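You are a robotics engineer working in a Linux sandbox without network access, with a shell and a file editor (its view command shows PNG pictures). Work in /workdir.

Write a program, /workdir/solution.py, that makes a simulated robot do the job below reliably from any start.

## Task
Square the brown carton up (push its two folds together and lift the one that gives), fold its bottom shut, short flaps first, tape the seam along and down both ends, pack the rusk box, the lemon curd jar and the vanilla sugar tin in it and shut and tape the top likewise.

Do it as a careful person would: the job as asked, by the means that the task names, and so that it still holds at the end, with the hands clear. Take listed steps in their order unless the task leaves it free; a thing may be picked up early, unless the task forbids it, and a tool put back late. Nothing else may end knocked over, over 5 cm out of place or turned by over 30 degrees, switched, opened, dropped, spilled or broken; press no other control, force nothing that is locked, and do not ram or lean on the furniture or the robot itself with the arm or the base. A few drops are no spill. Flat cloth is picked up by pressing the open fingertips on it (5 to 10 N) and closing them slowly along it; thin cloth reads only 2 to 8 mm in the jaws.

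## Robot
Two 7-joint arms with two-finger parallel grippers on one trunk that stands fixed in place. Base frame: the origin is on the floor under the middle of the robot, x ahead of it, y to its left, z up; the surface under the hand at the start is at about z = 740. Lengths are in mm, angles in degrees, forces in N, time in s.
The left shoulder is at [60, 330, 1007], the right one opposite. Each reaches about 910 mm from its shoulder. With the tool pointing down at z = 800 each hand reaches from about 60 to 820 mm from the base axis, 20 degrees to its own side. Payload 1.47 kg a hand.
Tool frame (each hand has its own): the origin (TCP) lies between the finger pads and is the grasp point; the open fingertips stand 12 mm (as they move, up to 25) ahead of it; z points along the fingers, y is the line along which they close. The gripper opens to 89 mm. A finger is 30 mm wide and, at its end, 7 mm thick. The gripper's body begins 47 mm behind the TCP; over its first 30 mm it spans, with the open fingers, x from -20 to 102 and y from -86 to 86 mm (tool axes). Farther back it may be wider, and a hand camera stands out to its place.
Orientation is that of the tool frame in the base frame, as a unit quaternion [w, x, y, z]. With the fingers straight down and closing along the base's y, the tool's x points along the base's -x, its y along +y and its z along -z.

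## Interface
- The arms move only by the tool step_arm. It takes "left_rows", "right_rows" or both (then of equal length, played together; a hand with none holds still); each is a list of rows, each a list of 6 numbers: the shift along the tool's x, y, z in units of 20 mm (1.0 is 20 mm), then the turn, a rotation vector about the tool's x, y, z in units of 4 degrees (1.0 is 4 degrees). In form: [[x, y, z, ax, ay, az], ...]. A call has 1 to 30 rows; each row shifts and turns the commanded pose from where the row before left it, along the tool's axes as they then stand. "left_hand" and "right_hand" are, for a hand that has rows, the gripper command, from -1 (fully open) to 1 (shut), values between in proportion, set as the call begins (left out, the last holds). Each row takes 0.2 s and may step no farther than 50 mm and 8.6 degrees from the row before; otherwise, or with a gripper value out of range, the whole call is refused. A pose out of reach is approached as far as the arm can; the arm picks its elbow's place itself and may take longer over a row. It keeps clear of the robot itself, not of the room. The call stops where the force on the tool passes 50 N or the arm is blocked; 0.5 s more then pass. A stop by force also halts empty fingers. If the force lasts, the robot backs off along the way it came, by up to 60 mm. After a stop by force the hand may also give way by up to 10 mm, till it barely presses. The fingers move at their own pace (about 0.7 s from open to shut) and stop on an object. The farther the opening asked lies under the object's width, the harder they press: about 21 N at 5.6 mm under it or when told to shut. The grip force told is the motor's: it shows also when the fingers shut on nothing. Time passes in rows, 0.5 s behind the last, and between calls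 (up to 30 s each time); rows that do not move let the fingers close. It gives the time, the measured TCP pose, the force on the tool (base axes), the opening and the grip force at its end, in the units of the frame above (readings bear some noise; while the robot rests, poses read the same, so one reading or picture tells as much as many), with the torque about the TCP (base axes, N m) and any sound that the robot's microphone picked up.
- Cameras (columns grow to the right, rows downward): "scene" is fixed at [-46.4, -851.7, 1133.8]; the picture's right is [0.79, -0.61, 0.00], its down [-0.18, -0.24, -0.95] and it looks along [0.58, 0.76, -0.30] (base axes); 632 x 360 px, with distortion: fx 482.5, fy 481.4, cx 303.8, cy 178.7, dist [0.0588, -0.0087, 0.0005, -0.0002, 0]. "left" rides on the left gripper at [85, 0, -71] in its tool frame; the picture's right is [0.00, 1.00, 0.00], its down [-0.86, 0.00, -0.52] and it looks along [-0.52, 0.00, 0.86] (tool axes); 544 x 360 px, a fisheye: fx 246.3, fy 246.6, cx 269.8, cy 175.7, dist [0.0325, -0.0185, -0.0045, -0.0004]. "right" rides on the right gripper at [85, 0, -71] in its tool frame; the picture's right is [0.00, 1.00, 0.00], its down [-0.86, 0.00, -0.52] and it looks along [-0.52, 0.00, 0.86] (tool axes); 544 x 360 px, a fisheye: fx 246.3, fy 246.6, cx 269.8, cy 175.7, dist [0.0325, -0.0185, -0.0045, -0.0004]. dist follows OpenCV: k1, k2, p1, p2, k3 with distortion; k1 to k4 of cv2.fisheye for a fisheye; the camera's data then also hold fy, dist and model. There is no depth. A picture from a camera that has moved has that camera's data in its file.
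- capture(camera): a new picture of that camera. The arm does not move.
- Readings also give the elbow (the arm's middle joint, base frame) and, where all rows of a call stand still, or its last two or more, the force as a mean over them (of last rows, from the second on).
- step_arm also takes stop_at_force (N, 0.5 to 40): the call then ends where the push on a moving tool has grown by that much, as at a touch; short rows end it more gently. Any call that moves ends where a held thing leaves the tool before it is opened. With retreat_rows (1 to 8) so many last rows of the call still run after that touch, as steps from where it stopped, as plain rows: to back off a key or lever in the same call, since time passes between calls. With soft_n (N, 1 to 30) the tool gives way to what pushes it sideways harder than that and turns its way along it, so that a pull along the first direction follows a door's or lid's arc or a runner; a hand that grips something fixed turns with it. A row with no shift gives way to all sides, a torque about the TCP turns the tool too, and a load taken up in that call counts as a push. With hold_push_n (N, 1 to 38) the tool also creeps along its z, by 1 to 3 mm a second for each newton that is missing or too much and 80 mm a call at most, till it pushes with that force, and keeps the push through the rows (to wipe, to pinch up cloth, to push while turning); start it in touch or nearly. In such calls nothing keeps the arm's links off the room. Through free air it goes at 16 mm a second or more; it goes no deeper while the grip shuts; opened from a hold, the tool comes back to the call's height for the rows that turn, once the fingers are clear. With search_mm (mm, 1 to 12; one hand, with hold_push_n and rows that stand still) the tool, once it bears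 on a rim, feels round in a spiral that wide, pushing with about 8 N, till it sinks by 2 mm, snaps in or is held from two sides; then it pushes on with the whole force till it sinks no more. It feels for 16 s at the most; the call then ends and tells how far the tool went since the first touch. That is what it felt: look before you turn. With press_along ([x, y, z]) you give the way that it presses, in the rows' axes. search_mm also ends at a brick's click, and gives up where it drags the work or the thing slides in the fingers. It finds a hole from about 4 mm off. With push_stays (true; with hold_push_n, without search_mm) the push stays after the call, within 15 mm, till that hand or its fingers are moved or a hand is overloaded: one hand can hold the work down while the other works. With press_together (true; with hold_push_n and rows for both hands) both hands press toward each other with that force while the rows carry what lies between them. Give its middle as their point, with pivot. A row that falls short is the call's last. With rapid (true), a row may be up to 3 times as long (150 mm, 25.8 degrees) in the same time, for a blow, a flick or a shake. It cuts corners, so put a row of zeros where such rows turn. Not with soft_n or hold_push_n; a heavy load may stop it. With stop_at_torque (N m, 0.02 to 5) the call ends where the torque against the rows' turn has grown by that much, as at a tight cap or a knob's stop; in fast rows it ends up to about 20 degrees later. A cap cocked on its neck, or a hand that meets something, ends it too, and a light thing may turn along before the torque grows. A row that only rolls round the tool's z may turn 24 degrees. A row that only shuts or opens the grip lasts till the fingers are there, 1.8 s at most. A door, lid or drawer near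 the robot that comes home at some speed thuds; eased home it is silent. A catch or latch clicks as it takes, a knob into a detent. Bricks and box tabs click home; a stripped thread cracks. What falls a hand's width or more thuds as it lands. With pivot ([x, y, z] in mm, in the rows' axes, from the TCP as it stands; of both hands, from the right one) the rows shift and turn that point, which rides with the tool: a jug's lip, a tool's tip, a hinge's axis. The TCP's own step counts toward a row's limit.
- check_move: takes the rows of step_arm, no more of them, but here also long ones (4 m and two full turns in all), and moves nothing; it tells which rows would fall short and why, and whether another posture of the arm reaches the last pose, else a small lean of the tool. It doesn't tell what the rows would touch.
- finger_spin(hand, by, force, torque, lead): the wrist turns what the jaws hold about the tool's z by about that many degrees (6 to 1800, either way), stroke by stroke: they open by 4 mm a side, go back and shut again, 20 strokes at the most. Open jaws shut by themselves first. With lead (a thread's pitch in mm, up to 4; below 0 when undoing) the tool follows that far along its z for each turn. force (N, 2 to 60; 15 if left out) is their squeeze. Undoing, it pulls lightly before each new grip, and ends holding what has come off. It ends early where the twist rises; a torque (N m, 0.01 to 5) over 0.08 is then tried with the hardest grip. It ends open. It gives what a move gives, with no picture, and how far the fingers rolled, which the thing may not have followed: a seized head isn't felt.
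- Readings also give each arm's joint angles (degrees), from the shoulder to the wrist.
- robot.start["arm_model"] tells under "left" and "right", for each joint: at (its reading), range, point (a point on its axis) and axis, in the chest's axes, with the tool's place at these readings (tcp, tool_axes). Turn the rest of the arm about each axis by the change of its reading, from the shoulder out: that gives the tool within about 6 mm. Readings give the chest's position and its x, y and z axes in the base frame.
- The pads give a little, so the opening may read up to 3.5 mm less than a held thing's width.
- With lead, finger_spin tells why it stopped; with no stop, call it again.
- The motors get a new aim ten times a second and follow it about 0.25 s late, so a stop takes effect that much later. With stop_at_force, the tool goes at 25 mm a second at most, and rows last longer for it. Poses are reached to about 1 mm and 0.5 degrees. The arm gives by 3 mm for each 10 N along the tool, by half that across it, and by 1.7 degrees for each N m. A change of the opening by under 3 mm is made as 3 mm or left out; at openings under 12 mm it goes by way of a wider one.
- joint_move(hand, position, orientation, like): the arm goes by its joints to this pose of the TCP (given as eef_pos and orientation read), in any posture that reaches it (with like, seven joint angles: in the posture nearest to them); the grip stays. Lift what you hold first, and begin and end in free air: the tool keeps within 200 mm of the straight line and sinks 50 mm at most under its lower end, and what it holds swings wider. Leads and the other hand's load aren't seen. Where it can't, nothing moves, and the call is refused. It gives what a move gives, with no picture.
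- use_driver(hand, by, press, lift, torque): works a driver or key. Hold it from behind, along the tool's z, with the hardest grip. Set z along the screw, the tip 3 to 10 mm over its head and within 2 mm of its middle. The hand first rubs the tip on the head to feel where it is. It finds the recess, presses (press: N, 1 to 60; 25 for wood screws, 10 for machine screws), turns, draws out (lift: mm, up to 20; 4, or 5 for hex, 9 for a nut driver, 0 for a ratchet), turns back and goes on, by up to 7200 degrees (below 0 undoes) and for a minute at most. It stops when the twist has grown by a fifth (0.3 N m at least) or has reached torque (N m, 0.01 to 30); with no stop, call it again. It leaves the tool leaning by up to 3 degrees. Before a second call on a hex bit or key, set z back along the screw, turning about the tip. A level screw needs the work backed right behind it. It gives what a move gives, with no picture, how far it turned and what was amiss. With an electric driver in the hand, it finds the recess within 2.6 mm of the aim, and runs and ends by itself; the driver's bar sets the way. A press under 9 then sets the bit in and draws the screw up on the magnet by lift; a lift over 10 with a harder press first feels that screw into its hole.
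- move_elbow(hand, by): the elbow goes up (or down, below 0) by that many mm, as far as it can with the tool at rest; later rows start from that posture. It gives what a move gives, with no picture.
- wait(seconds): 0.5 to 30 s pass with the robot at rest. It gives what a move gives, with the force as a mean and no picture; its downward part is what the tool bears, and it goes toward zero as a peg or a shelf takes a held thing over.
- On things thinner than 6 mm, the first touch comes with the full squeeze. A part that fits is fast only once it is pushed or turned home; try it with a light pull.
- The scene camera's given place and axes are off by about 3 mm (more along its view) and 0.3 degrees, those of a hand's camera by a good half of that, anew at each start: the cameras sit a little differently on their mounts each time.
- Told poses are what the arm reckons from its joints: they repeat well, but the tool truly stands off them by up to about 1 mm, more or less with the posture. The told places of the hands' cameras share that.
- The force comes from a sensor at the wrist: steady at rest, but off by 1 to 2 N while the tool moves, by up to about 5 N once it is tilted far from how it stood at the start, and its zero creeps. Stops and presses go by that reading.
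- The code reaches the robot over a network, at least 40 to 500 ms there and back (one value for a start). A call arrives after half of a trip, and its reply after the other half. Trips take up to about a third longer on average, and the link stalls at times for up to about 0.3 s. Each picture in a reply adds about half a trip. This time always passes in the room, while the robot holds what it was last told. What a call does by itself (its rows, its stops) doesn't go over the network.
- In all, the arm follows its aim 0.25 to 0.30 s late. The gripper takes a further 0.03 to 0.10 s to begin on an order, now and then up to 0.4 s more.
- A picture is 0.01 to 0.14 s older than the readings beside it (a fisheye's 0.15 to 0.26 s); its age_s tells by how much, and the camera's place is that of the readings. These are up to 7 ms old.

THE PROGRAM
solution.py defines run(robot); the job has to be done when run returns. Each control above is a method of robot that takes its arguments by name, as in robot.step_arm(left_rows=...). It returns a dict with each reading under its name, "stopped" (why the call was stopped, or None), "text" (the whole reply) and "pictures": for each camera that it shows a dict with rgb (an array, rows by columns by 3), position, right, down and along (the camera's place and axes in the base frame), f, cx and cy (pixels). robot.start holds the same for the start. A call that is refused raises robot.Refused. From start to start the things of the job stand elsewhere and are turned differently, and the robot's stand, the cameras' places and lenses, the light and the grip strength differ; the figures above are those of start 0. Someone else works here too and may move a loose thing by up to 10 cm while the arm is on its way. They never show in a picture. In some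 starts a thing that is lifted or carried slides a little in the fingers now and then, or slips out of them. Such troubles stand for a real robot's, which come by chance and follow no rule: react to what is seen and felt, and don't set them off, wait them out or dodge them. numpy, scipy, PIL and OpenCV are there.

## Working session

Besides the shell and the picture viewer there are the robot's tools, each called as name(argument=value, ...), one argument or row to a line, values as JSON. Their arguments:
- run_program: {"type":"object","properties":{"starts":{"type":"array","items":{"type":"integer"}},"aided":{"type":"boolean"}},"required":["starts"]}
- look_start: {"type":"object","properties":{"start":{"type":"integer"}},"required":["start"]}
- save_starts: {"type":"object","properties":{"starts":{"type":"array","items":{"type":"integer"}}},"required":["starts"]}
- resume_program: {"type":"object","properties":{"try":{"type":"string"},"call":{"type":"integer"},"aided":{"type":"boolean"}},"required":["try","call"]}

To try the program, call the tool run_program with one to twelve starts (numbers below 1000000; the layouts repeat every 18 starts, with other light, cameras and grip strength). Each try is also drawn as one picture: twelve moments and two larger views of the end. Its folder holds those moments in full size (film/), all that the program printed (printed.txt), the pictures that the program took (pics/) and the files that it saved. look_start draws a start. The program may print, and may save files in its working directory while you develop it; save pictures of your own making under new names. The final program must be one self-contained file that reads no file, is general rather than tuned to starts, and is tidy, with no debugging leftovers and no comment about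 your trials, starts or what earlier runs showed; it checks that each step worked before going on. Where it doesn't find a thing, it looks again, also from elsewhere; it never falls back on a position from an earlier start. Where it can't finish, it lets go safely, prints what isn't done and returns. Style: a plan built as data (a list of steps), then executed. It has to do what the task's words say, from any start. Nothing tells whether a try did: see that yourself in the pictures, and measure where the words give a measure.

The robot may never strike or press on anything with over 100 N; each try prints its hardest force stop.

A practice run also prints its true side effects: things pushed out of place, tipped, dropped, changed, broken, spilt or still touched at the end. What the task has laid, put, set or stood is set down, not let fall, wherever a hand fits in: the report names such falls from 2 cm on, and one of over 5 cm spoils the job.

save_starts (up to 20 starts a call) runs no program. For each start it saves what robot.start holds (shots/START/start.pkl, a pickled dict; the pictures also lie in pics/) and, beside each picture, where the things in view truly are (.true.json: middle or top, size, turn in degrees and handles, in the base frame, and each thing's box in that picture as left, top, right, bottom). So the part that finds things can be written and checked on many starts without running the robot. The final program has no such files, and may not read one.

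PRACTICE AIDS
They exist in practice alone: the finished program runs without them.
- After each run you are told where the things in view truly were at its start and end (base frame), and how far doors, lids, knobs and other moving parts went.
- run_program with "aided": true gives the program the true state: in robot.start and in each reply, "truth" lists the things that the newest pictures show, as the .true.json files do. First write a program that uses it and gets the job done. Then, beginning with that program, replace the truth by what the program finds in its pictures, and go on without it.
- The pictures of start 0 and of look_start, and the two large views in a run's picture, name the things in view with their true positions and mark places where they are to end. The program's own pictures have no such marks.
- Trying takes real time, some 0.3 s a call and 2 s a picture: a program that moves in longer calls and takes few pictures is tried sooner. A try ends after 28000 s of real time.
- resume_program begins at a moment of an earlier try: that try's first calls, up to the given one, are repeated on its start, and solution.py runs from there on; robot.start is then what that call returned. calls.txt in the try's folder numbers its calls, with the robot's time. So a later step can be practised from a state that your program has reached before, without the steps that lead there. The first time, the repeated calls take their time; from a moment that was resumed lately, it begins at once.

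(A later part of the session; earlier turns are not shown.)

```bash
cd /workdir && wc -l src/*.py && cat src/d_job.py
```

```text
  147 src/a_base.py
  233 src/b_rig.py
  300 src/c_eyes.py
  683 src/d_job.py
   62 src/e_plan.py
 1425 total
# ---------------------------------------------------------------- the job

WORK_YAW = -97.
SHUT_TIP = np.array([[a * x, b * y, z] for x, y, z in ((15, 6, 24.6), (8, 12.5, 17))
                     for a in (1, -1) for b in (1, -1)])
CARRY_GRIP = pose(HANDLE, [sin(47), 0, -cos(47)], X)
SET_ROWS = 10
WALL_PUSH, SEAM_PUSH = 7., 10.
ASIDE = turn(Y, -28)

# how far the carton reaches from its frame: near, far, low and high
EXTENT = {'squared': (-ON_FLAPS, ON_FLAPS, -FACE, FACE), 'on its side': (-ON_FLAPS, ON_BOTTOM, -FACE, FACE),
          'shut': (-FACE, FACE, -ON_FLAPS, ON_BOTTOM)}

# where each good stands in the carton: u, v, the height of the floor, the tool's heading and its lean to that side
PLACES = {'rusk box': (0, 4, -LONG_HINGE, 90, -13), 'lemon curd jar': (71, -11, -SHORT_HINGE, 147, 17),
          'vanilla sugar tin': (-71, -11, -SHORT_HINGE, 33, 17)}


def on_flap(tool, hinge, outward, angle, radius, off=0., inside=False):
    """The shut fingertips, turned like tool, on a flap that is folded in by angle; in the carton's frame."""
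    along = Z * cos(angle) - outward * sin(angle)
    normal = (outward * cos(angle) + Z * sin(angle)) * (-1 if inside else 1)
    tip = np.array([0, 0, tip_length(0)])
    depth = -(((SHUT_TIP - tip) @ tool[:3, :3].T) @ normal).min()
    return touching(tool, tip, hinge + radius * along + normal * (depth + off + (0 if inside else CARD)))


def fingertips_on(tool, point):
    """The hand, turned like tool, with the lowest part of its shut fingertips at the point."""
    heights = SHUT_TIP @ tool[2, :3]
    return touching(tool, SHUT_TIP[heights < heights.min() + 0.5].mean(0), point)


class Job:
    def __init__(self, robot):
        self.rig = Rig(robot)
        self.eyes = Eyes(self.rig)
        self.flat = self.box = self.spot = self.hold = None
        self.gun = self.gun_home = self.in_hand = self.hub_seen = None
        self.opened, self.parked, self.folded, self.spread = 0, False, False, False
        self.goods, self.packed, self.moved = {}, set(), set()

    # ---- looking round

    def survey(self):
        eyes = self.eyes
        self.rig.travel(1030, **{hand: eyes.over(eyes.STATIONS[hand][0]) for hand in HANDS})
        for name in GOODS:
            self.goods[name] = found(eyes.search(['left'], [WARES[name]], BOARD, 0), name).pose
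        self.withdraw('left')
        self.flat = found(eyes.search(['right'], [CARTON['flat']], TABLE, -92), 'flat carton').pose
        self.gun = found(eyes.search(['right'], [GUN[1]], GUN_LEVEL, 0), 'tape gun').pose
        x = float(np.clip(self.flat[0, 3] - 80, 425, 440))
        y = self.clear_of_goods(x, WORK_YAW, END + 125, -170.)
        self.spot = frame(x, y, TABLE, WORK_YAW + np.interp(y, [-300, -230], [-5, 0]))

    def clear_of_goods(self, x, yaw, distance, most):
        """The y, at most the given one, of a carton's middle that has all goods that far off its left."""
        u = toward(yaw)
        return min([most] + [(T[:2, 3] @ u[:2] + distance - x * u[0]) / u[1] for T in self.goods.values()])

    def withdraw(self, *hands):
        goals = {hand: resting(hand) for hand in hands}
        if any(max(gap(goal, self.rig.aim[hand])) > 10 for hand, goal in goals.items()):
            self.rig.travel(1030, **goals)

    def see_carton(self, guess, *states):
        fit = self.eyes.follow('right', [CARTON[state] for state in states], guess, yaw_of(guess) + 90)
        require(fit, f'the carton is not seen {" or ".join(states)}')
        return fit

    def find_box(self, *states):
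        rig = self.rig
        left = rig.aim['left']
        beside = at(inv(self.box), left[:3, 3])[0] + 260
        if beside > 0 and 'held shut' not in states:
            rig.move(left=shift(-beside * self.box[:3, 0] + max(0, 920 - left[2, 3]) * Z) @ left)
        fit = self.see_carton(self.box, *states)
        self.box = fit.pose
        return fit

    def place_box(self, *states):
        """Finds the upright carton, and takes it back to its spot if it has strayed."""
        fit = self.find_box(*states)
        goal = raised(self.spot, self.box[2, 3] - TABLE)
        way, angle = gap(self.box, goal)
        if way > 28 or angle > 6:
            corners = box_corners(-FACE, FACE, TABLE - goal[2, 3], ON_FLAPS)
            self.carry(goal, corners, (0, 29), {'left': (49, -40), 'right': (38, -40)})
            self.box = goal
            fit = self.find_box(*states)
        return fit

    def room_by_box(self, tool):
        """How far a hand at that pose keeps off the upright carton."""
        if self.box is None:
            return np.inf
        balls = at(inv(self.box) @ tool, HAND_BALLS[:, :3])
        beyond = np.maximum(abs(balls) - [END, FACE + 60 * self.spread, ON_FLAPS], 0)
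        return (np.linalg.norm(beyond, axis=1) - HAND_BALLS[:, 3]).min()

    def awkward(self, tool):
        """The cost of a pose for the right hand: for straining the arm and for coming near the carton."""
        return max(-10, strain('right', tool)) + 2 * max(0, 5 - self.room_by_box(tool))

    def feel(self, hand, place, direction, offset, wanted, free, give=0.6):
        """The offset along direction, a way in the carton's frame, at which the hand at place bears with that force.

        Hand and carton are expected to yield by give mm for each newton."""
        direction, missing = self.box[:3, :3] @ direction, 0.
        for _ in range(12):
            self.rig.move(**{hand: shift(offset * direction) @ place}, speed=3, rest=2)
            before, missing = missing, wanted + (self.rig.force(hand) - free) @ direction
            if abs(missing) < 0.15 * wanted:
                return offset
            give /= 2 if before * missing < 0 else 1
            offset += float(np.clip(missing, -4, 4)) * give
        raise Trouble(f'the {hand} hand does not find the carton')

    # ---- the tape gun

    def find_gun(self):
        """Tells which side of the gun is up."""
        eyes, options = self.eyes, list(GUN.values())

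        def follow(guess):
            height = 300 if self.box is None or self.parked else 360
            return eyes.follow('right', options, guess, float(np.clip(wrap(yaw_of(guess), 180), -30, 30)), height)
        fit = None if self.gun is None else follow(self.gun)
        if not fit:
            fit = found(eyes.search(['right'], options, GUN_LEVEL, 0), 'tape gun')
            fit = follow(fit.pose) or fit
        self.gun = fit.pose
        return next(side for side in GUN if GUN[side].name == fit.name)

    def take_handle(self, side, spots, headings, goals):
        """Takes the lying gun from above, at the handiest of these spots along its handle.

        Tells the hand's pose in the gun's frame, and which of the goals for that frame suits it best."""
        rig = self.rig
        grips = [downward([x, side * HANDLE[1], 0], heading, lean) for lean in (0, 14) for heading in headings for x in spots]
        grip, goal = min(itertools.product(grips, goals),
                         key=lambda pair: max(self.awkward(self.gun @ pair[0]), strain('right', pair[1] @ pair[0])))
        rig.travel(900 if self.box is None else 1030, right=raised(self.gun @ grip, 60), grips={'right': 50})
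        seen = self.eyes.look('right').find(GUN[side], self.gun, 12, 5)
        require(seen.score > 0.22, 'the tape gun is no longer where it was')
        rig.approach(right=seen.pose @ grip)
        rig.take('right', HANDLE_WIDTH, 0, 'handle of the tape gun')
        return grip, goal

    def leave_handle(self):
        self.rig.release('right', 45)
        self.rig.move(right=raised(self.rig.aim['right'], 70))

    def drag_gun(self, side, by_way_of, goal):
        grip, _ = self.take_handle(side, (-204, -230, -255), [0], [goal])
        self.rig.move(right=[raised(T @ grip, 1) for T in (by_way_of, goal)], speed=15, swing=3)
        self.gun = goal
        self.leave_handle()

    def pull_gun(self, side):
        """Draws the gun to the right by a press on its top: clear of the carton or, from its edge, on to its plate."""
        rig = self.rig
        way = -90 if side else yaw_of(self.gun) - 90
        top = at(self.gun, HUB[0] - 10, side * (HUB[1] - 10), 28 if side else 78)
        away = shift(110 * toward(way))
        tool = min((fingertips_on(downward(np.zeros(3), way, 25, lean_to), top) for lean_to in (way, -140, -170)),
                   key=lambda T: max(self.awkward(T), self.awkward(away @ T)))
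        rig.travel(1030, right=raised(tool, 20), grips={'right': 0})
        require(rig.move(right=raised(tool, GUN_LEVEL - top[2]), speed=2, stop_at_force=4), 'the hand does not meet the tape gun')
        pressed = raised(rig.aim['right'], -7)
        rig.move(right=[pressed, away @ pressed, raised(away @ pressed, 30)], speed=8)
        self.gun = away @ self.gun

    def lay_gun_anew(self, side):
        """Lifts the gun by the end of its handle till it hangs, and lays it in its parking place, open side up."""
        rig = self.rig
        over = np.eye(4) if side > 0 else shift(2 * HANDLE_END, 0, 0) @ turn(Z, 180)
        grip, goal = self.take_handle(side, [HANDLE_END], (0, 180), [self.parking(yaw) @ over for yaw in (5, 15, 25)])
        laid, self.gun = goal @ inv(over), None
        tool = inv(laid) @ goal @ grip

        def rising(angle):
            """The hand while the gun stands on its nose at that angle."""
            end = at(shift(NOSE) @ turn(Y, angle) @ shift(-NOSE), tool[:3, 3]) + np.interp(angle, [45, 84], [0, 10]) * Z
            return laid @ shift(end) @ turn(Y, np.interp(angle, [8, 48], [0, -48])) @ downward(np.zeros(3), yaw_of(tool))
        hanging = TABLE + 330
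        rig.move(right=raised(rig.aim['right'], hanging - GUN_LEVEL), speed=10)
        rig.travel(hanging, right=raised(rising(0), hanging - GUN_LEVEL), speed=25)
        rig.move(right=[raised(rising(84), 25), *[rising(angle) for angle in steps(90, 6, 6)]], speed=14, swing=5)
        rig.move(right=rising(0), speed=3, stop_at_force=6)
        self.gun = laid
        self.leave_handle()

    def parking(self, yaw=5.):
        return frame(735, at(self.gun_home, HUB)[1] - 25, GUN_LEVEL, yaw) @ shift(-HUB)

    def park_gun(self):
        """Brings the gun to its parking place from wherever and however it lies."""
        if self.gun is None and self.box is not None:
            with contextlib.suppress(Trouble):
                self.find_box('ajar', 'shut', 'shorts in', 'open')
        for _ in range(6):
            if self.parked:
                return
            side = self.find_gun()
            if self.box is None:
                self.gun_home = self.gun
            if side == 0 or self.room_by_box(self.gun @ downward([HANDLE_END, side * HANDLE[1], 0], 0)) < 5:
                self.pull_gun(side)
            elif abs(yaw_of(self.gun)) > 65 or side < 0 and self.gun[0, 3] > 650:
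                self.lay_gun_anew(side)
            else:
                self.drag_gun(side, shift(10, -20, 0) @ self.gun, self.parking() @ shift(0, (1 - side) * HUB[1], 0))
                self.parked = side > 0
        require(self.parked, 'the tape gun does not come to lie right')

    def return_gun(self):
        require(self.find_gun() > 0, 'the tape gun lies upturned')
        room = at(inv(self.box) @ self.gun_home, HUB)[0] - END - 70
        home = shift(0, np.clip(room, -35, 0), 0) @ self.gun_home
        self.drag_gun(1, shift(60, -20, 0) @ home, home)

    def pick_gun(self):
        rig = self.rig
        side, self.parked = self.find_gun(), False
        require(side > 0 and gap(self.gun, self.parking())[0] < 40, 'the tape gun is not at hand')
        grip = self.gun @ CARRY_GRIP
        rig.travel(880, right=raised(grip, 14), grips={'right': 44})
        require(rig.move(right=raised(grip, -9), speed=2, stop_at_force=4), 'the hand does not meet the tape gun')
        rig.take('right', HANDLE_WIDTH, 0, 'handle of the tape gun')
        self.in_hand = inv(self.gun) @ rig.tool('right')
        self.hub_seen = self.eyes.look('right').red_patch()
        rig.move(right=self.gun_swing()[0], speed=8)

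    def put_gun_down(self):
        rig = self.rig
        self.gun = self.parking()
        rig.move(right=self.gun_swing()[::-1], speed=22, swing=5)
        rig.move(right=raised(self.gun, -10) @ self.in_hand, speed=4, stop_at_force=5)
        self.leave_handle()
        self.in_hand, self.parked = None, True

    def gun_swing(self):
        """The hand's way from the lying gun to above the carton's end. The gun rears up with its nose near the table."""
        first = raised(self.gun, 30)
        last = self.roller(255, first[2, 3] - self.box[2, 3] - ON_BOTTOM, 10, 210) @ inv(self.in_hand)
        return [between(first, last, s) @ self.in_hand for s in np.linspace(0, 1, 7)] + [self.roller(240, 35, 10, 150)]

    # ---- squaring up

    def slide_flat(self):
        rig = self.rig
        goal = frame(450, self.clear_of_goods(450, -90, HALF_U + 150, min(-130., self.flat[1, 3] - 15)), TABLE, -90)

        def hands(carton, height):
            return {hand: carton @ touching(downward(np.zeros(3), 90, lean, 180), [0, 0, tip_length(0)], [u, 0, height])
                    for hand, u, lean in (('left', -60, 20), ('right', 205, 0))}
        for _ in range(3):
            fit = self.see_carton(self.flat, 'flat', *['half open'] * (self.opened > 0))
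            self.flat, self.opened = fit.pose, fit.figures.get('angle', 0)
            way, angle = gap(self.flat, goal)
            if self.opened > 10 or way < 18 and angle < 6:
                return
            rig.travel(880, **hands(self.flat, 30), grips={'left': 0, 'right': 0})
            rig.move(**hands(self.flat, 2), speed=6, rest=1)
            aside = shift(0, -25, 0)
            stations = [hands(T, 2) for T in (aside @ self.flat, aside @ goal, goal)]
            rig.move(**{hand: [s[hand] for s in stations] for hand in HANDS}, speed=10, swing=2)
            rig.move(**hands(goal, 60), speed=15)
            rig.move(left=shift(0, 130, 100) @ rig.aim['left'])
            self.flat = goal
        raise Trouble('the flat carton does not slide to where there is room')

    def square_up(self):
        rig, C = self.rig, self.flat
        tip = tip_length(60)

        def stop(u, lean, z=None):
            z = 30 * sin(lean) - 0.7 + 0.2 * (lean - 4) if z is None else z
            return C @ shift(u, 0, z) @ turn(Y, -lean) @ pose([-15, 0, tip], -Z, -X)

        def prop(angle, push=1.5):
            return stop(-HALF_U + 40 * cos(angle) - CARD * sin(angle) + push, max(10, angle - 63),
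                        CARD + 40 * sin(angle) + CARD * cos(angle))

        def lifter(u, z, overhang):
            return C @ shift(u, 0, z) @ turn(Y, -overhang) @ pose([15, 0, tip - 10], -Z, -X)

        def presser(angle, lean, inward=0., down=0.):
            u, z = HALF_U + 1.5 + 2 * HALF_V * cos(angle), CARD + 2.5 + 2 * HALF_V * sin(angle)
< truncated lines 300-423 >
        rig.move(**{hand: shift(F[:3, :3] @ [side * 45, 0, 80]) @ rig.aim[hand] for hand, side in SIDE.items()}, speed=20)
        angles = self.find_box('shorts in', 'open').figures
        require(min(angles.get(side, 0) for side in HANDS) > 48 and gap(F, self.box)[0] < 35, 'a short flap is not folded in')

    def fold_long_flaps(self):
        rig = self.rig
        fit = self.place_box('shorts in', *['ajar', 'shut'] * self.folded)
        F, clear = fit.pose, fit.pose[2, 3] + ON_FLAPS + 45
        near_angle, far_angle = (fit.figures.get('long', 88) + side * fit.figures.get('uneven', 0) for side in (-1, 1))

        def fork(height):
            v = np.interp(height, [-5, 12], [46, 37])
            return F @ touching(downward(np.zeros(3), 90, 12, 90), [15, 0, tip_length(89)], [0, v, SHORT_HINGE + height])

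        def near_tool(angle):
            return ASIDE @ downward(np.zeros(3), -90, np.interp(angle, [0, 55], [12, 25]), -90)

        def near_face(angle, off=0., radius=47.):
            return F @ on_flap(near_tool(angle), np.array([-45, -HALF_V, LONG_HINGE]), -Y, angle, radius, off)

        def near(angle, bite=0.):
            if angle > 65:
                return near_face(angle, 0, np.interp(angle, [65, 73], [74, 47]))
            along, outer = Z * cos(angle) + Y * sin(angle), Z * sin(angle) - Y * cos(angle)
            edge = [-45, -HALF_V, LONG_HINGE] + (FLAP - bite * np.interp(angle, [35, 62], [1, 0])) * along + CARD * outer
            return F @ touching(near_tool(angle), [0, 6, tip_length(0)], edge)

        def far(angle, off=0.):
            T = downward(np.zeros(3), 90, np.interp(angle, [0, 70], [12, 25]), 90)
            return F @ on_flap(T, np.array([88, HALF_V, LONG_HINGE]), Y, angle, np.interp(angle, [40, 90], [60, 55]), off)

        if fit.name == 'shorts in':
            rig.travel(clear, near(near_angle, -20), fork(50), grips={'left': 0, 'right': 89})
            free = rig.force('left')
            rig.move(near(near_angle, -3), [fork(12), fork(-5)], speed=6, rest=1)
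            require(rig.force('right')[2] < 18, 'the short flaps do not go down')
            bite = self.feel('left', near(near_angle), -Z, 2., 6, free)
            self.folded = True
            rig.move(left=[near(a, bite) for a in (*steps(near_angle, 65, 5), *steps(65, 73, 2), *steps(73, 90, 5))]
                     + [self.holder(-45, -42, -15)], speed=7, rest=2)
            require((rig.force('left') - free)[2] > 5, 'the first long flap did not go down')
            rig.move(right=[fork(12), fork(40)], speed=10)
            rig.travel(clear, right=far(far_angle, 25), grips={'right': 0})
            rig.move(right=[far(a) for a in (far_angle, *steps(far_angle, 90, 8))] + [far(90, -8)], speed=9)
        else:
            angles = [min(near_angle, far_angle) - 5, *steps(min(near_angle, far_angle) - 5, 90, 6)]
            rig.travel(clear, near_face(angles[0], 20), far(angles[0], 20), grips={'left': 0, 'right': 0})
            rig.move([near_face(a) for a in angles] + [self.holder(-45, -42, -15)], [far(a) for a in angles] + [far(90, -8)], speed=7)
        self.hold = self.holder(35, -6, -11, 30)
        rig.move(left=[self.holder(-45, -42, -2), self.holder(35, -6, 0, 30), self.hold], speed=6, rest=1)
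        rig.move(right=shift(F[:3, :3] @ [30, 30, 70]) @ rig.aim['right'], speed=12)

    def holder(self, u, v, height, lean=25.):
        """The left hand with its fingertips' lower edge that high above the shut flaps."""
        T = ASIDE @ downward(np.zeros(3), -90, lean, -90)
        return self.box @ touching(T, [15, 6, tip_length(0)], [u, v, ON_BOTTOM + height])

    def spread_long_flaps(self):
        """Bends the long top flaps outward, which makes room for the hand."""
        self.place_box('open')
        self.bend_long_flaps(0, -97, -40)
        self.folded = False
        self.find_box('spread')

    def raise_long_flaps(self):
        """Bends them back until they stand about upright, but not in the short flaps' way."""
        for more in (0, 2, 5, 8):
            angles = self.place_box('spread' if self.spread else 'open').figures
            angle, uneven = angles['long'], abs(angles.get('uneven', 0))
            if angle < -15:
                self.bend_long_flaps(angle + 5, 3 + more, -18)
            elif angle + uneven / 2 > -2:
                self.bend_long_flaps(angle, -25 - more, -7)
            else:
                return
        raise Trouble('the long flaps do not stand upright')

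    def bend_long_flaps(self, first, peak, last):
        """Pushes both long flaps at once from the first angle to the peak, and lets them spring back to the last."""
        rig, F = self.rig, self.box

        def tip(side, angle, off):
            T = (ASIDE if side < 0 else np.eye(4)) @ downward(np.zeros(3), 0, 15, 90 * side)
            hinge = np.array([-25, side * HALF_V, LONG_HINGE])
            if peak < first:
                return on_flap(T, hinge, side * Y, angle, 62, off, inside=True)
            edge = hinge + FLAP * (Z * cos(angle) - side * Y * sin(angle)) + side * (CARD + off) * Y
            return touching(T, [0, 12.5 * side, tip_length(0) - 16], edge)

        def tips(angles, off=0.):
            return {hand: [F @ tip(side, a, off) for a in angles] for hand, side in SIDE.items()}
        start = tips([first], 16 if peak < first else 22)
        for hand in ('right', 'left'):
            rig.travel(F[2, 3] + ON_FLAPS + 45, **{hand: start[hand][0]}, grips={hand: 0})
        rig.move(**tips([first, *steps(first, peak, 8), *[peak] * SET_ROWS, *steps(peak, last, 10)]), speed=9)
        self.spread = last < -30
        rig.move(**{hand: raised(rig.aim[hand], 70) for hand in HANDS}, speed=20)

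    # ---- taping

    def roller(self, u, height, tilt, v=0.):
        """The hand that holds the roller at u and that high above the shut flaps, the handle tilted ahead.

        Beside the seam the gun leans back over it, which keeps the wrist in reach."""
        gun = pose(np.zeros(3), Y, -Z * cos(tilt) - X * sin(tilt))
        return self.box @ shift(u, v, ON_BOTTOM + height) @ turn(X, v / 8) @ gun @ self.in_hand

    def lay_tape(self):
        rig = self.rig
        self.find_box('held shut')
        self.pick_gun()
        wall, top = END + ROLLER, ROLLER
        rig.move(right=self.gun_swing() + [self.roller(150, 30, 10, 72), self.roller(-50, 30, 10, 72),
                                           self.roller(-wall - 30, 20, 12, 20)], speed=24, swing=5)
        rig.move(left=self.hold, right=self.roller(-wall - 14, -FIRST_LEG, 8), speed=12, rest=2)
        rig.settle('right')
        require(abs(self.eyes.look('right').red_patch() - self.hub_seen).max() < 12, 'the tape gun has slid in the fingers')
        free = rig.force('right')
        start = -wall + self.feel('right', self.roller(-wall, -FIRST_LEG, 8), X, 2., WALL_PUSH, free, 1.5)
        rig.move(right=[self.roller(start, 19, 8), self.roller(-END + 8, 19, 10), self.roller(-END + 10, 9, 10)], speed=4)
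        level = top - self.feel('right', self.roller(-END + 12, top, 10), -Z, 4., SEAM_PUSH, free)
        rig.move(left=[raised(self.hold, 18), self.holder(-20, -68, 8, 32), self.holder(-20, -68, -10, 32)], speed=10)
        rig.move(right=[self.roller(20, level, 25), self.roller(END - 10, level - 2, 52)], speed=7, swing=3)
        corner = ((END + 4, level - 2), (wall + 11, level + 1), (wall + 11, -22))
        rig.move(right=[self.roller(u, height, 52) for u, height in corner], speed=3)
        finish = wall - self.feel('right', self.roller(wall, -22, 52), -X, -2., WALL_PUSH, free, 1.5)
        rig.move(right=self.roller(finish, -LAST_LEG, 52), speed=4, rest=2)
        for tilt in (38, 33):
            rig.move(right=self.roller(finish, -LAST_LEG, tilt), swing=2, rest=2)

    def leave_tape(self):
        rig = self.rig
        wall = END + ROLLER
        rig.move(right=[self.roller(wall + 40, -LAST_LEG, 36), self.roller(wall + 60, 0, 20)], speed=8, swing=4, rest=2)
        rig.move(left=[self.holder(-20, -68, 10, 32), self.holder(-150, -66, 110)], speed=20)
        self.put_gun_down()
        self.withdraw('left')

    def check_tape(self):
        F = self.find_box('shut').pose
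        seen = {0: self.eyes.last}
        tools = {hand: self.eyes.above(at(F, side * 270, 0, ON_BOTTOM), yaw_of(F) + 90, 200) for hand, side in SIDE.items()}
        self.rig.travel(F[2, 3] + ON_BOTTOM + 110, **tools)
        seen.update({side: self.eyes.look(hand) for hand, side in SIDE.items()})
        for end, where in ((0, 'along the seam'), (-1, 'down the left end'), (1, 'down the right end')):
            require(seen[end].find(TAPE[end], F, 0, 0).score > TAPE[end].least, f'there is no tape {where}')

    # ---- packing

    def inside(self, name):
        """Where the last look into the carton shows the good, if it does."""
        u, v, floor, heading, _ = PLACES[name]
        fit = self.eyes.last.find(WARES[name], self.box @ frame(u, v, floor, heading), 170, WARES[name].swing)
        u, v, _ = at(inv(self.box), fit.pose[:3, 3])
        return fit.pose if fit.score > 0.48 and abs(u) < HALF_U and abs(v) < HALF_V else None

    def find_good(self, name):
        hands = sorted(HANDS, key=lambda hand: abs(self.goods[name][1, 3] + 60 - SHOULDER[hand][1]))
        self.withdraw(hands[1])
        fit = self.eyes.follow(hands[0], [WARES[name]], self.goods[name])
        if not fit:
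            self.withdraw(hands[0])
            fit = self.eyes.search(hands, [WARES[name]], BOARD, 0)
        if gap(found(fit, name).pose, self.goods[name])[0] > 12:
            self.moved.add(name)
        self.goods[name] = fit.pose

    def choose_grip(self, name, hand, grip, place):
        """The cost of taking the good with that hand, and the good's frame turned the best way for it."""
        good = self.goods[name]
        others = [T for other, T in self.goods.items() if other != name and other not in self.packed]

        def cost(T):
            fingers = at(T, [[0, 44, 0], [0, -44, 0]])
            room = min([50] + [np.linalg.norm(p - other[:3, 3]) for p in fingers for other in others])
            room = min(room, self.room_by_box(T @ grip) + 25)
            return (max(-40, *(strain(hand, P @ grip) for P in (T, raised(T, 150), raised(place, 150))))
                    + 2 * (50 - room) + max(0, at(T, 130, 0, 0)[0] - 600) / 3 + gap(T, place)[1] / 30)
        turns = np.arange(0, 360, 15 if name in LIDS else 180)
        return min(((cost(T), T) for T in (good @ turn(Z, yaw) for yaw in turns)), key=lambda option: option[0])

    def reach_for(self, name, grip, place):
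        """Brings a hand over a good that stands outside the carton. Tells which hand, and the good's frame."""
        rig, clear = self.rig, self.box[2, 3] + ON_FLAPS + 70
        hand = min(HANDS, key=lambda hand: self.choose_grip(name, hand, grip, place)[0])
        self.withdraw('right' if hand == 'left' else 'left')
        T = self.choose_grip(name, hand, grip, place)[1]
        rig.travel(clear, **{hand: raised(T @ grip, 85)}, grips={hand: GOODS[name][1] + 20})
        fit = self.eyes.look(hand).find(WARES[name], self.goods[name], 18, min(12, WARES[name].swing))
        require(fit.score > 0.8 * WARES[name].least, f'the {name} is no longer where it was')
        T, self.goods[name] = fit.pose @ inv(self.goods[name]) @ T, fit.pose
        if name in self.moved:
            T[2, 3] = self.feel_level(hand, name, T @ grip)
        return hand, T

    def feel_level(self, hand, name, tool):
        """Touches the top of a good to tell whether it stands on the board or on the table."""
        rig, (_, width, height) = self.rig, GOODS[name]
        probe = fingertips_on(tool, [*self.goods[name][:2, 3], BOARD + height])
        rig.grip(**{hand: 0})
        rig.move(**{hand: raised(probe, 8)}, speed=15)
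        on_board = rig.move(**{hand: raised(probe, -5)}, speed=1, stop_at_force=2)
        rig.move(**{hand: raised(probe, 30)}, speed=15)
        rig.grip(**{hand: width + 20})
        return BOARD if on_board else TABLE

    def pack(self, name):
        rig = self.rig
        F = self.place_box('spread').pose
        u, v, floor, heading, lean = PLACES[name]
        place, width = F @ frame(u, v, floor, heading), GOODS[name][1]
        grip = downward([0 if name in LIDS else 4, 0, 28], 0, lean, 0) @ shift(0, 0, -16)
        fallen = self.inside(name)
        if fallen is None:
            self.find_good(name)
            hand, T = self.reach_for(name, grip, place)
            rig.move(**{hand: raised(T @ grip, 35)}, speed=20)
        else:
            hand, T = 'right', fallen @ turn(Z, 180 * (gap(fallen, place)[1] > 90))
            self.withdraw('left')
            rig.travel(F[2, 3] + ON_FLAPS + 65, right=raised(T @ grip, 150), grips={hand: width + 12})
        require(not rig.move(**{hand: T @ grip}, speed=5, stop_at_force=6), f'the fingers do not get round the {name}')
        rig.take(hand, width - 1, width - 9, name)
        try:
            rig.travel(F[2, 3] + ON_FLAPS + 65, **{hand: raised(place @ grip, 150)}, speed=25)
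            rig.approach(**{hand: raised(place @ grip, 25)})
            rig.move(**{hand: raised(place @ grip, -8)}, speed=3, stop_at_force=3)
        finally:
            self.goods[name] = frame(*rig.aim[hand][:2, 3], BOARD, 0)
            self.moved.add(name)
        rig.release(hand, width + 6)
        rig.move(**{hand: raised(rig.aim[hand], 160)}, speed=15)
        self.find_box('spread')
        require(self.inside(name) is not None, f'the {name} is not seen in the carton')
        self.packed.add(name)

    # ---- when a step has gone wrong

    def let_go(self):
        """Sets down what the hands hold and takes them out of the way."""
        rig = self.rig
        if 'right' not in rig.holds and self.in_hand is not None:
            self.gun = self.in_hand = None
        backed = {hand: rig.aim[hand] @ shift(0, 0, -15) for hand in HANDS if hand not in rig.holds}
        with contextlib.suppress(Trouble):
            rig.move(**{hand: [T, in_reach(hand, raised(T, max(0, 1000 - T[2, 3])))] for hand, T in backed.items()}, speed=20)
        for hand in list(rig.holds):
            if self.in_hand is not None:
                rig.move(right=raised(rig.aim[hand], max(0, self.roller(0, 40, 10)[2, 3] - rig.aim[hand][2, 3])), speed=15)
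                self.put_gun_down()
                continue
            rig.move(**{hand: raised(rig.aim[hand], TABLE + 30 - rig.aim[hand][2, 3])}, speed=5, stop_at_force=4)
            rig.release(hand, rig.width(hand) + 12)
            rig.move(**{hand: raised(rig.aim[hand], 1000 - rig.aim[hand][2, 3])}, speed=20)
        for hand in HANDS:
            self.withdraw(hand)


def found(fit, name):
    require(fit, f'the {name} is nowhere to be seen')
    return fit


def box_corners(near, far, low, high):
    return np.array(list(itertools.product((-END, END), (near, far), (low, high))))
```

```bash
cd /workdir && cat src/a_base.py src/b_rig.py src/e_plan.py
```

```text
"""Squares up a flat carton, shuts and tapes its bottom, packs it, shuts and tapes its top.

Lengths are in mm, angles in degrees, poses are 4 x 4 matrices in the base frame.
A carton frame has x (called u) along the seam to the robot's right, y (v) away from the robot, z up.
The gun frame lies in the roller's middle, x out of the nose, y to the tape roll, z out of the open side.
"""
import collections
import contextlib
import functools
import itertools
import re

import cv2
import numpy as np
from scipy import ndimage, optimize
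from scipy.spatial.transform import Rotation

X, Y, Z = np.eye(3)
HANDS = ('left', 'right')
SIDE = {'left': -1, 'right': 1}
SHOULDER = {'left': np.array([60., 330., 1007.]), 'right': np.array([60., -330., 1007.])}
WRIST, CAMERA = np.array([0., 0., -270.]), np.array([85., 0., -71.])
TABLE = 740.

HALF_U, HALF_V, CARD = 110., 75., 3.3
END, FACE = HALF_U + CARD, HALF_V + CARD
SHORT_HINGE, LONG_HINGE, FLAP = 45., 50., 76.
ON_FLAPS, ON_BOTTOM = LONG_HINGE + FLAP, LONG_HINGE + CARD

ROLLER, GUN_LEVEL, HANDLE_WIDTH = 12., TABLE + 29.5, 22.
HANDLE = np.array([-196., 33., 0.])
HUB, NOSE, HANDLE_END = np.array([-106., 58.5, 0.]), np.array([12., 0., -29.5]), -246.
FIRST_LEG, LAST_LEG, TAPE_WIDTH = 60., 70., 48.

BOARD = TABLE + 10
GOODS = {'rusk box': (115., 52., 40.), 'lemon curd jar': (52., 52., 45.), 'vanilla sugar tin': (56., 56., 40.)}


class Trouble(Exception):
    """A step did not come out as it should."""


class Dropped(Trouble):
    """What a hand held has left its fingers."""


def require(condition, complaint):
    if not condition:
        raise Trouble(complaint)


# ---------------------------------------------------------------- poses

inv = np.linalg.inv


def sin(degrees):
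    return np.sin(np.radians(degrees))


def cos(degrees):
    return np.cos(np.radians(degrees))


def unit(v):
    return np.asarray(v, float) / np.linalg.norm(v)


def wrap(degrees, period=360.):
    return (degrees + period / 2) % period - period / 2


def bearing(v):
    return float(np.degrees(np.arctan2(v[1], v[0])))


def toward(degrees):
    return np.array([cos(degrees), sin(degrees), 0.])


def shift(*d):
    T = np.eye(4)
    T[:3, 3] = d if len(d) == 3 else d[0]
    return T


def turn(axis, degrees):
    T = np.eye(4)
    T[:3, :3] = Rotation.from_rotvec(unit(axis) * np.radians(degrees)).as_matrix()
    return T


def frame(x, y, z, yaw):
    return shift(x, y, z) @ turn(Z, yaw)


def yaw_of(T):
    return bearing(T[:3, 0])


def at(T, *p):
    return np.asarray(p if len(p) == 3 else p[0], float) @ T[:3, :3].T + T[:3, 3]


def pose(p, z, x):
    z = unit(z)
    x = unit(x - z * (x @ z))
    T = shift(p)
    T[:3, :3] = np.column_stack([x, np.cross(z, x), z])
    return T


def downward(p, heading, lean=0., lean_to=0.):
    """A tool that points down, its x at the given heading, its body leaning to the bearing lean_to."""
    return shift(p) @ turn(toward(lean_to + 90), lean) @ pose(np.zeros(3), -Z, toward(heading))


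def gap(A, B):
    angle = np.degrees(Rotation.from_matrix(A[:3, :3].T @ B[:3, :3]).magnitude())
    return np.linalg.norm(B[:3, 3] - A[:3, 3]), angle


def between(A, B, s):
    T = shift(A[:3, 3] + s * (B[:3, 3] - A[:3, 3]))
    step = Rotation.from_matrix(A[:3, :3].T @ B[:3, :3]).as_rotvec()
    T[:3, :3] = A[:3, :3] @ Rotation.from_rotvec(s * step).as_matrix()
    return T


def raised(T, by):
    return shift(0, 0, by) @ T


def steps(a, b, size):
    """Values from just after a to b, no farther apart than size."""
    return np.linspace(a, b, int(np.ceil(abs(b - a) / size)) + 1)[1:]


def tip_length(width):
    return float(np.interp(width, [0, 20, 45, 67, 80, 89], [24.6, 25, 23.7, 20, 16, 12.4]))


def touching(T, point, where):
    """T moved so that the given point of the tool lies at where."""
    return shift(np.asarray(where, float) - at(T, point)) @ T


# ---------------------------------------------------------------- the robot

HAND_BALLS = np.array([[0, 0, 0, 30], [0, 45, -45, 40], [0, -45, -45, 40], [5, 0, -90, 55], [-45, 0, -100, 28],
                       [90, 0, -82, 28], [0, 0, -150, 52], [0, 0, -210, 52], [0, 0, -275, 70]], float)


REST_JOINTS = np.array([22., -20., 4., 127., 2., 73., 25.])


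def resting(hand, height=1030.):
    return downward([400, -500 * SIDE[hand], height], 0)


def strain(hand, T):
    """How far a pose lies beyond what the arm reaches with ease; below zero within that."""
    reach = at(T, WRIST) - SHOULDER[hand]
    twist = abs(wrap(yaw_of(T) - bearing(reach)))
    return max(np.linalg.norm(reach) - 690, 270 - np.linalg.norm(reach), 3 * (twist - 148))


def in_reach(hand, T, most=700.):
    """T, drawn in towards the shoulder at its height if the arm would have to stretch for it."""
    reach = at(T, WRIST) - SHOULDER[hand]
    spare = np.sqrt(max(most ** 2 - reach[2] ** 2, 0)) - np.linalg.norm(reach[:2])
    return shift(unit(reach * [1, 1, 0]) * min(spare, 0)) @ T


class Rig:
    """Moves the hands along poses and keeps track of what they were last told."""

    def __init__(self, robot):
        self.robot = robot
        self.reading = robot.start
        self.aim = {hand: self.tool(hand) for hand in HANDS}
        self.holds = {}

    def tool(self, hand):
        w, x, y, z = self.reading[hand + '_orientation']
        T = shift(self.reading[hand + '_eef_pos'])
        T[:3, :3] = Rotation.from_quat([x, y, z, w]).as_matrix()
        return T

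    def force(self, hand):
        return np.array(self.reading[hand + '_force'])

    def torque(self, hand):
        return np.array(self.reading[hand + '_ft_torque'])

    def width(self, hand):
        return self.reading[hand + '_width']

    def joints(self, hand):
        return np.array(self.reading[hand + '_joint angles'])

    def picture(self, camera):
        self.reading = self.robot.wait(seconds=0.5)
        return self.robot.capture(camera=camera)['pictures'][camera]

    def call(self, **arguments):
        self.reading = self.robot.step_arm(**arguments)

    @staticmethod
    def rows(start, path):
        rows = []
        for T in path:
            step, start = inv(start) @ T, T
            spin = Rotation.from_matrix(step[:3, :3]).as_rotvec(degrees=True)
            rows.append([float(n) for n in (*(step[:3, 3] / 20), *(spin / 4))])
        return rows

    def play(self, paths, grips, **options):
        """Runs the paths, a pose a row. Tells whether they ended early at a touch."""
        count, done, restarts = len(next(iter(paths.values()))), 0, 0
        while done < count:
            arguments = dict(options)
            for hand, path in paths.items():
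                arguments[hand + '_rows'] = self.rows(self.aim[hand], path[done:done + 30])
                if hand in grips:
                    arguments[hand + '_hand'] = float(np.clip(1 - grips[hand] / 44.4, -1, 1))
            self.call(**arguments)
            before = dict(self.aim)
            self.aim.update({hand: path[done:done + 30][-1] for hand, path in paths.items()})
            why = self.reading['stopped']
            for hand, width in list(self.holds.items()):
                if self.width(hand) < width - 3.5:
                    del self.holds[hand]
                    self.settle(*HANDS)
                    raise Dropped(f'the {hand} hand lost what it held')
            if why:
                self.aim = {hand: self.tool(hand) for hand in HANDS}
                if 'left the tool' in why and restarts < 8:
                    restarts += 1
                    done = self.rejoin(paths, done, why)
                    continue
                if 'stop_at_force' in options and 'left the tool' not in why:
                    return True
                raise Trouble(why)
            for hand in paths:
                way, angle = gap(self.aim[hand], self.tool(hand))
                if (way > 6 + 0.015 * gap(before[hand], self.aim[hand])[0] + 0.8 * np.linalg.norm(self.force(hand))
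                        or angle > 3 + 3 * np.linalg.norm(self.torque(hand))):
                    self.settle(*paths)
                    raise Trouble(f'the {hand} hand fell short by {way:.0f} mm and {angle:.0f} degrees')
            done += 30
        return False

    def rejoin(self, paths, done, why):
        """The row to go on from after a call ended because the fingers came free of something."""
        count = len(next(iter(paths.values())))
        told = re.search(r'row (\d+)', why)
        row = min(done + (int(told.group(1)) if told else 30), count - 1)

        def distance(k):
            return sum(way + 3 * angle for way, angle in (gap(self.aim[h], paths[h][k]) for h in paths))
        return min(range(max(done, row - 4), row + 1), key=distance)

    def paths(self, goals, speed, swing):
        """Rows that take the hands through their poses in step, by at most speed mm and swing degrees each."""
        ways = {hand: [self.aim[hand]] + (goal if isinstance(goal, list) else [goal]) for hand, goal in goals.items()}
        longest = max(len(way) for way in ways.values())
        paths = {hand: [] for hand in ways}
        for way in ways.values():
            way += [way[-1]] * (longest - len(way))
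        for k in range(longest - 1):
            gaps = [gap(way[k], way[k + 1]) for way in ways.values()]
            count = max(1, int(np.ceil(max(max(d / speed, a / swing) for d, a in gaps) - 1e-6)))
            for hand, way in ways.items():
                paths[hand] += [between(way[k], way[k + 1], (i + 1) / count) for i in range(count)]
        return paths

    def move(self, left=None, right=None, speed=35., swing=7., rest=0, grips=None, **options):
        """Moves each hand to a pose or through a list of poses, and lets it stand for rest rows."""
        paths = self.paths({hand: goal for hand, goal in zip(HANDS, (left, right)) if goal is not None}, speed, swing)
        return self.play({hand: path + path[-1:] * rest for hand, path in paths.items()}, grips or {}, **options)

    def grip(self, **widths):
        self.move(**{hand: self.aim[hand] for hand in widths}, grips=widths)

    def take(self, hand, width, opening, name):
        self.grip(**{hand: opening})
        if abs(self.width(hand) - width) > 4:
            self.release(hand, min(88, max(width, self.width(hand)) + 15))
            raise Trouble(f'the fingers missed the {name}')
        self.holds[hand] = self.width(hand)

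    def release(self, hand, width):
        self.holds.pop(hand, None)
        self.call(**{hand + '_rows': [[0.] * 6], hand + '_hand': 1 - width / 44.4})
        self.settle(hand)

    def settle(self, *hands):
        """Takes hands that touch nothing as being where they were told to be."""
        for hand in hands:
            self.aim[hand] = self.tool(hand)

    def route(self, hand, goal, height, detour):
        """Poses that lead up and, at the given height, across to above the goal, sparing the wrist's last joint.

        The hand does its turning that far out to its own side."""
        def split(T):
            axis = np.cross(-Z, T[:3, 2])
            tilt = axis / (np.linalg.norm(axis) + 1e-9) * np.arccos(np.clip(-T[2, 2], -1, 1))
            heading = bearing(Rotation.from_rotvec(-tilt).apply(T[:3, 0]))
            outward = bearing(at(T, 0, 0, -200) - SHOULDER[hand])
            return tilt, outward, wrap(heading - outward)

        start = self.aim[hand]
        (tilt0, out0, twist0), (tilt1, out1, twist1) = split(start), split(goal)
        read = -SIDE[hand] * self.joints(hand)[6]
        twist0 = read + wrap(twist0 - read)
        p0, p1 = (np.array([*T[:2, 3], max(T[2, 3], height)]) for T in (start, goal))
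        poses = [shift(p0 - start[:3, 3]) @ start]
        for s in np.linspace(0, 1, 7)[0 if detour else 1:]:
            heading = out0 + twist0 + s * (wrap(out1 - out0) + twist1 - twist0)
            T = downward(p0 + s * (p1 - p0) - SIDE[hand] * detour * Y, heading)
            T[:3, :3] = Rotation.from_rotvec(tilt0 + s * (tilt1 - tilt0)).as_matrix() @ T[:3, :3]
            poses.append(T)
        poses += [shift(p1 - goal[:3, 3]) @ goal] * bool(detour)
        return [in_reach(hand, T) for T in poses]

    def room(self, paths):
        """The distance between the two hands at each row of the paths."""
        count = len(next(iter(paths.values())))
        left, right = (np.array([at(T, HAND_BALLS[:, :3]) for T in paths.get(hand, [self.aim[hand]] * count)])
                       for hand in HANDS)
        apart = np.linalg.norm(left[:, :, None] - right[:, None], axis=-1)
        return (apart - HAND_BALLS[:, 3] - HAND_BALLS[:, 3:]).min((1, 2))

    def tuck_elbow(self, hand, most=18.):
        """Lifts an elbow that has drifted to one side."""
        along = unit(at(self.tool(hand), WRIST) - SHOULDER[hand])
        up = unit(Z - along * along[2])
        elbow = np.array(self.reading[hand + '_elbow']) - SHOULDER[hand]
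        if hand not in self.holds and along[2] < 0.9 and abs(bearing([elbow @ up, elbow @ np.cross(up, along)])) > most:
            self.reading = self.robot.move_elbow(hand=hand, by=250)

    def untangle(self, hand):
        """Gives an arm its usual posture back once its shoulder or wrist has wound round."""
        joints, goal = self.joints(hand), resting(hand, 1120)
        if hand not in self.holds and (joints[5] < -20 or (abs(joints[::2]) > [115, 115, 170, 170]).any()):
            with contextlib.suppress(Trouble):
                self.cross({hand: goal}, 1030, {}, 45)
            x, y, z, w = Rotation.from_matrix(goal[:3, :3]).as_quat().tolist()
            like = REST_JOINTS * (-SIDE[hand]) ** np.arange(1, 8)
            self.reading = self.robot.joint_move(hand=hand, position=goal[:3, 3].tolist(), orientation=[w, x, y, z], like=like.tolist())
            self.settle(hand)

    def cross(self, goals, height, grips, speed):
        """Takes the hands to above their goals, each round the other."""
        options = [self.paths({hand: self.route(hand, goal, height, detour) for hand, goal in goals.items()}, speed, 8.4)
                   for detour in (0, 60, 120, 180)]
        paths = min(options, key=lambda option: (np.maximum(15 - self.room(option), 0) ** 2).sum() // 100)
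        at_ends = self.room({hand: [self.aim[hand], goal] for hand, goal in goals.items()}).min()
        require(self.room(paths).min() > min(5, at_ends - 8), "the hands are in each other's way")
        self.play(paths, grips)

    def travel(self, height, left=None, right=None, grips=None, speed=45.):
        """Takes the hands through free air at that height, and gently down from there."""
        goals = {hand: goal for hand, goal in zip(HANDS, (left, right)) if goal is not None}
        for hand in goals:
            self.untangle(hand)
        self.cross(goals, height, grips or {}, speed)
        for hand in goals:
            self.tuck_elbow(hand)
        if any(gap(self.aim[hand], goal)[0] > 0.5 for hand, goal in goals.items()):
            self.approach(**goals)
        self.settle(*goals)

    def approach(self, **goals):
        """Moves to where nothing should be met, slowly enough to stop if something is."""
        require(not self.move(**goals, speed=10, stop_at_force=9), 'a hand met something on its way')


# ---------------------------------------------------------------- the plan

# A step: what it is for, the method that does it, its arguments, and by how many steps to go on after each failure.
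Step = collections.namedtuple('Step', 'what action arguments fallback', defaults=((), (0,)))
TRIES = 5


def shut_and_tape(side, short_peak, jammed):
    return [
        Step(f'fold the short {side} flaps', Job.fold_short_flaps, (short_peak,), jammed),
        Step('have the tape gun at hand', Job.park_gun),
        Step(f'fold the long {side} flaps', Job.fold_long_flaps),
        Step(f'tape the {side} seam and both ends', Job.lay_tape, fallback=(-2,)),
        Step('put the tape gun down', Job.leave_tape, fallback=(1,)),
        Step('have the tape gun out of the way', Job.park_gun),
        Step(f'check the tape on the {side}', Job.check_tape, fallback=(0, -4))]


PLAN = [
    Step('find the things', Job.survey),
    Step('move the tape gun out of the way', Job.park_gun),
    Step('slide the flat carton to where there is room', Job.slide_flat),
    Step('square the carton up', Job.square_up, fallback=(-1,)),
    Step('stand the carton bottom up', Job.roll, ('squared', 'open', ON_FLAPS, (0, 0), (0, 38), (26, 52), (32, 45))),
    *shut_and_tape('bottom', 145, (0,)),
    Step('lay the carton on its side', Job.roll, ('shut', 'on its side', FACE, (40, -10), (-38, 0), (36, 47), (32, 20))),
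    Step('stand the carton on its bottom', Job.roll, ('on its side', 'open', ON_BOTTOM, (0, 0), (-29, 38), (49, 50), (38, 50))),
    Step('spread the long top flaps', Job.spread_long_flaps),
    *[Step(f'pack the {name}', Job.pack, (name,)) for name in GOODS],
    Step('raise the long top flaps', Job.raise_long_flaps),
    *shut_and_tape('top', 122, (-1, 0)),
    Step('put the tape gun back', Job.return_gun),
    Step('take the hands clear', Job.withdraw, HANDS)]


def execute(job, plan, refusal, index=0):
    """Works through the steps. Returns those that are left undone."""
    failures = collections.Counter()
    while index < len(plan):
        step = plan[index]
        try:
            step.action(job, *step.arguments)
            index += 1
        except (Trouble, refusal) as trouble:
            print(f'Could not {step.what}: {trouble}.')
            onward = step.fallback[failures[index] % len(step.fallback)]
            failures[index] += 1
            for _ in range(3):
                try:
                    job.let_go()
                    break
                except (Trouble, refusal) as further:
                    print(f'While letting go: {further}.')
            if failures[index] >= TRIES:
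                return plan[index:]
            index += onward
    return []


def run(robot):
    undone = execute(Job(robot), PLAN, robot.Refused)
    print('Not done: ' + '; '.join(step.what for step in undone) + '.' if undone else 'The carton is packed, shut and taped.')
```

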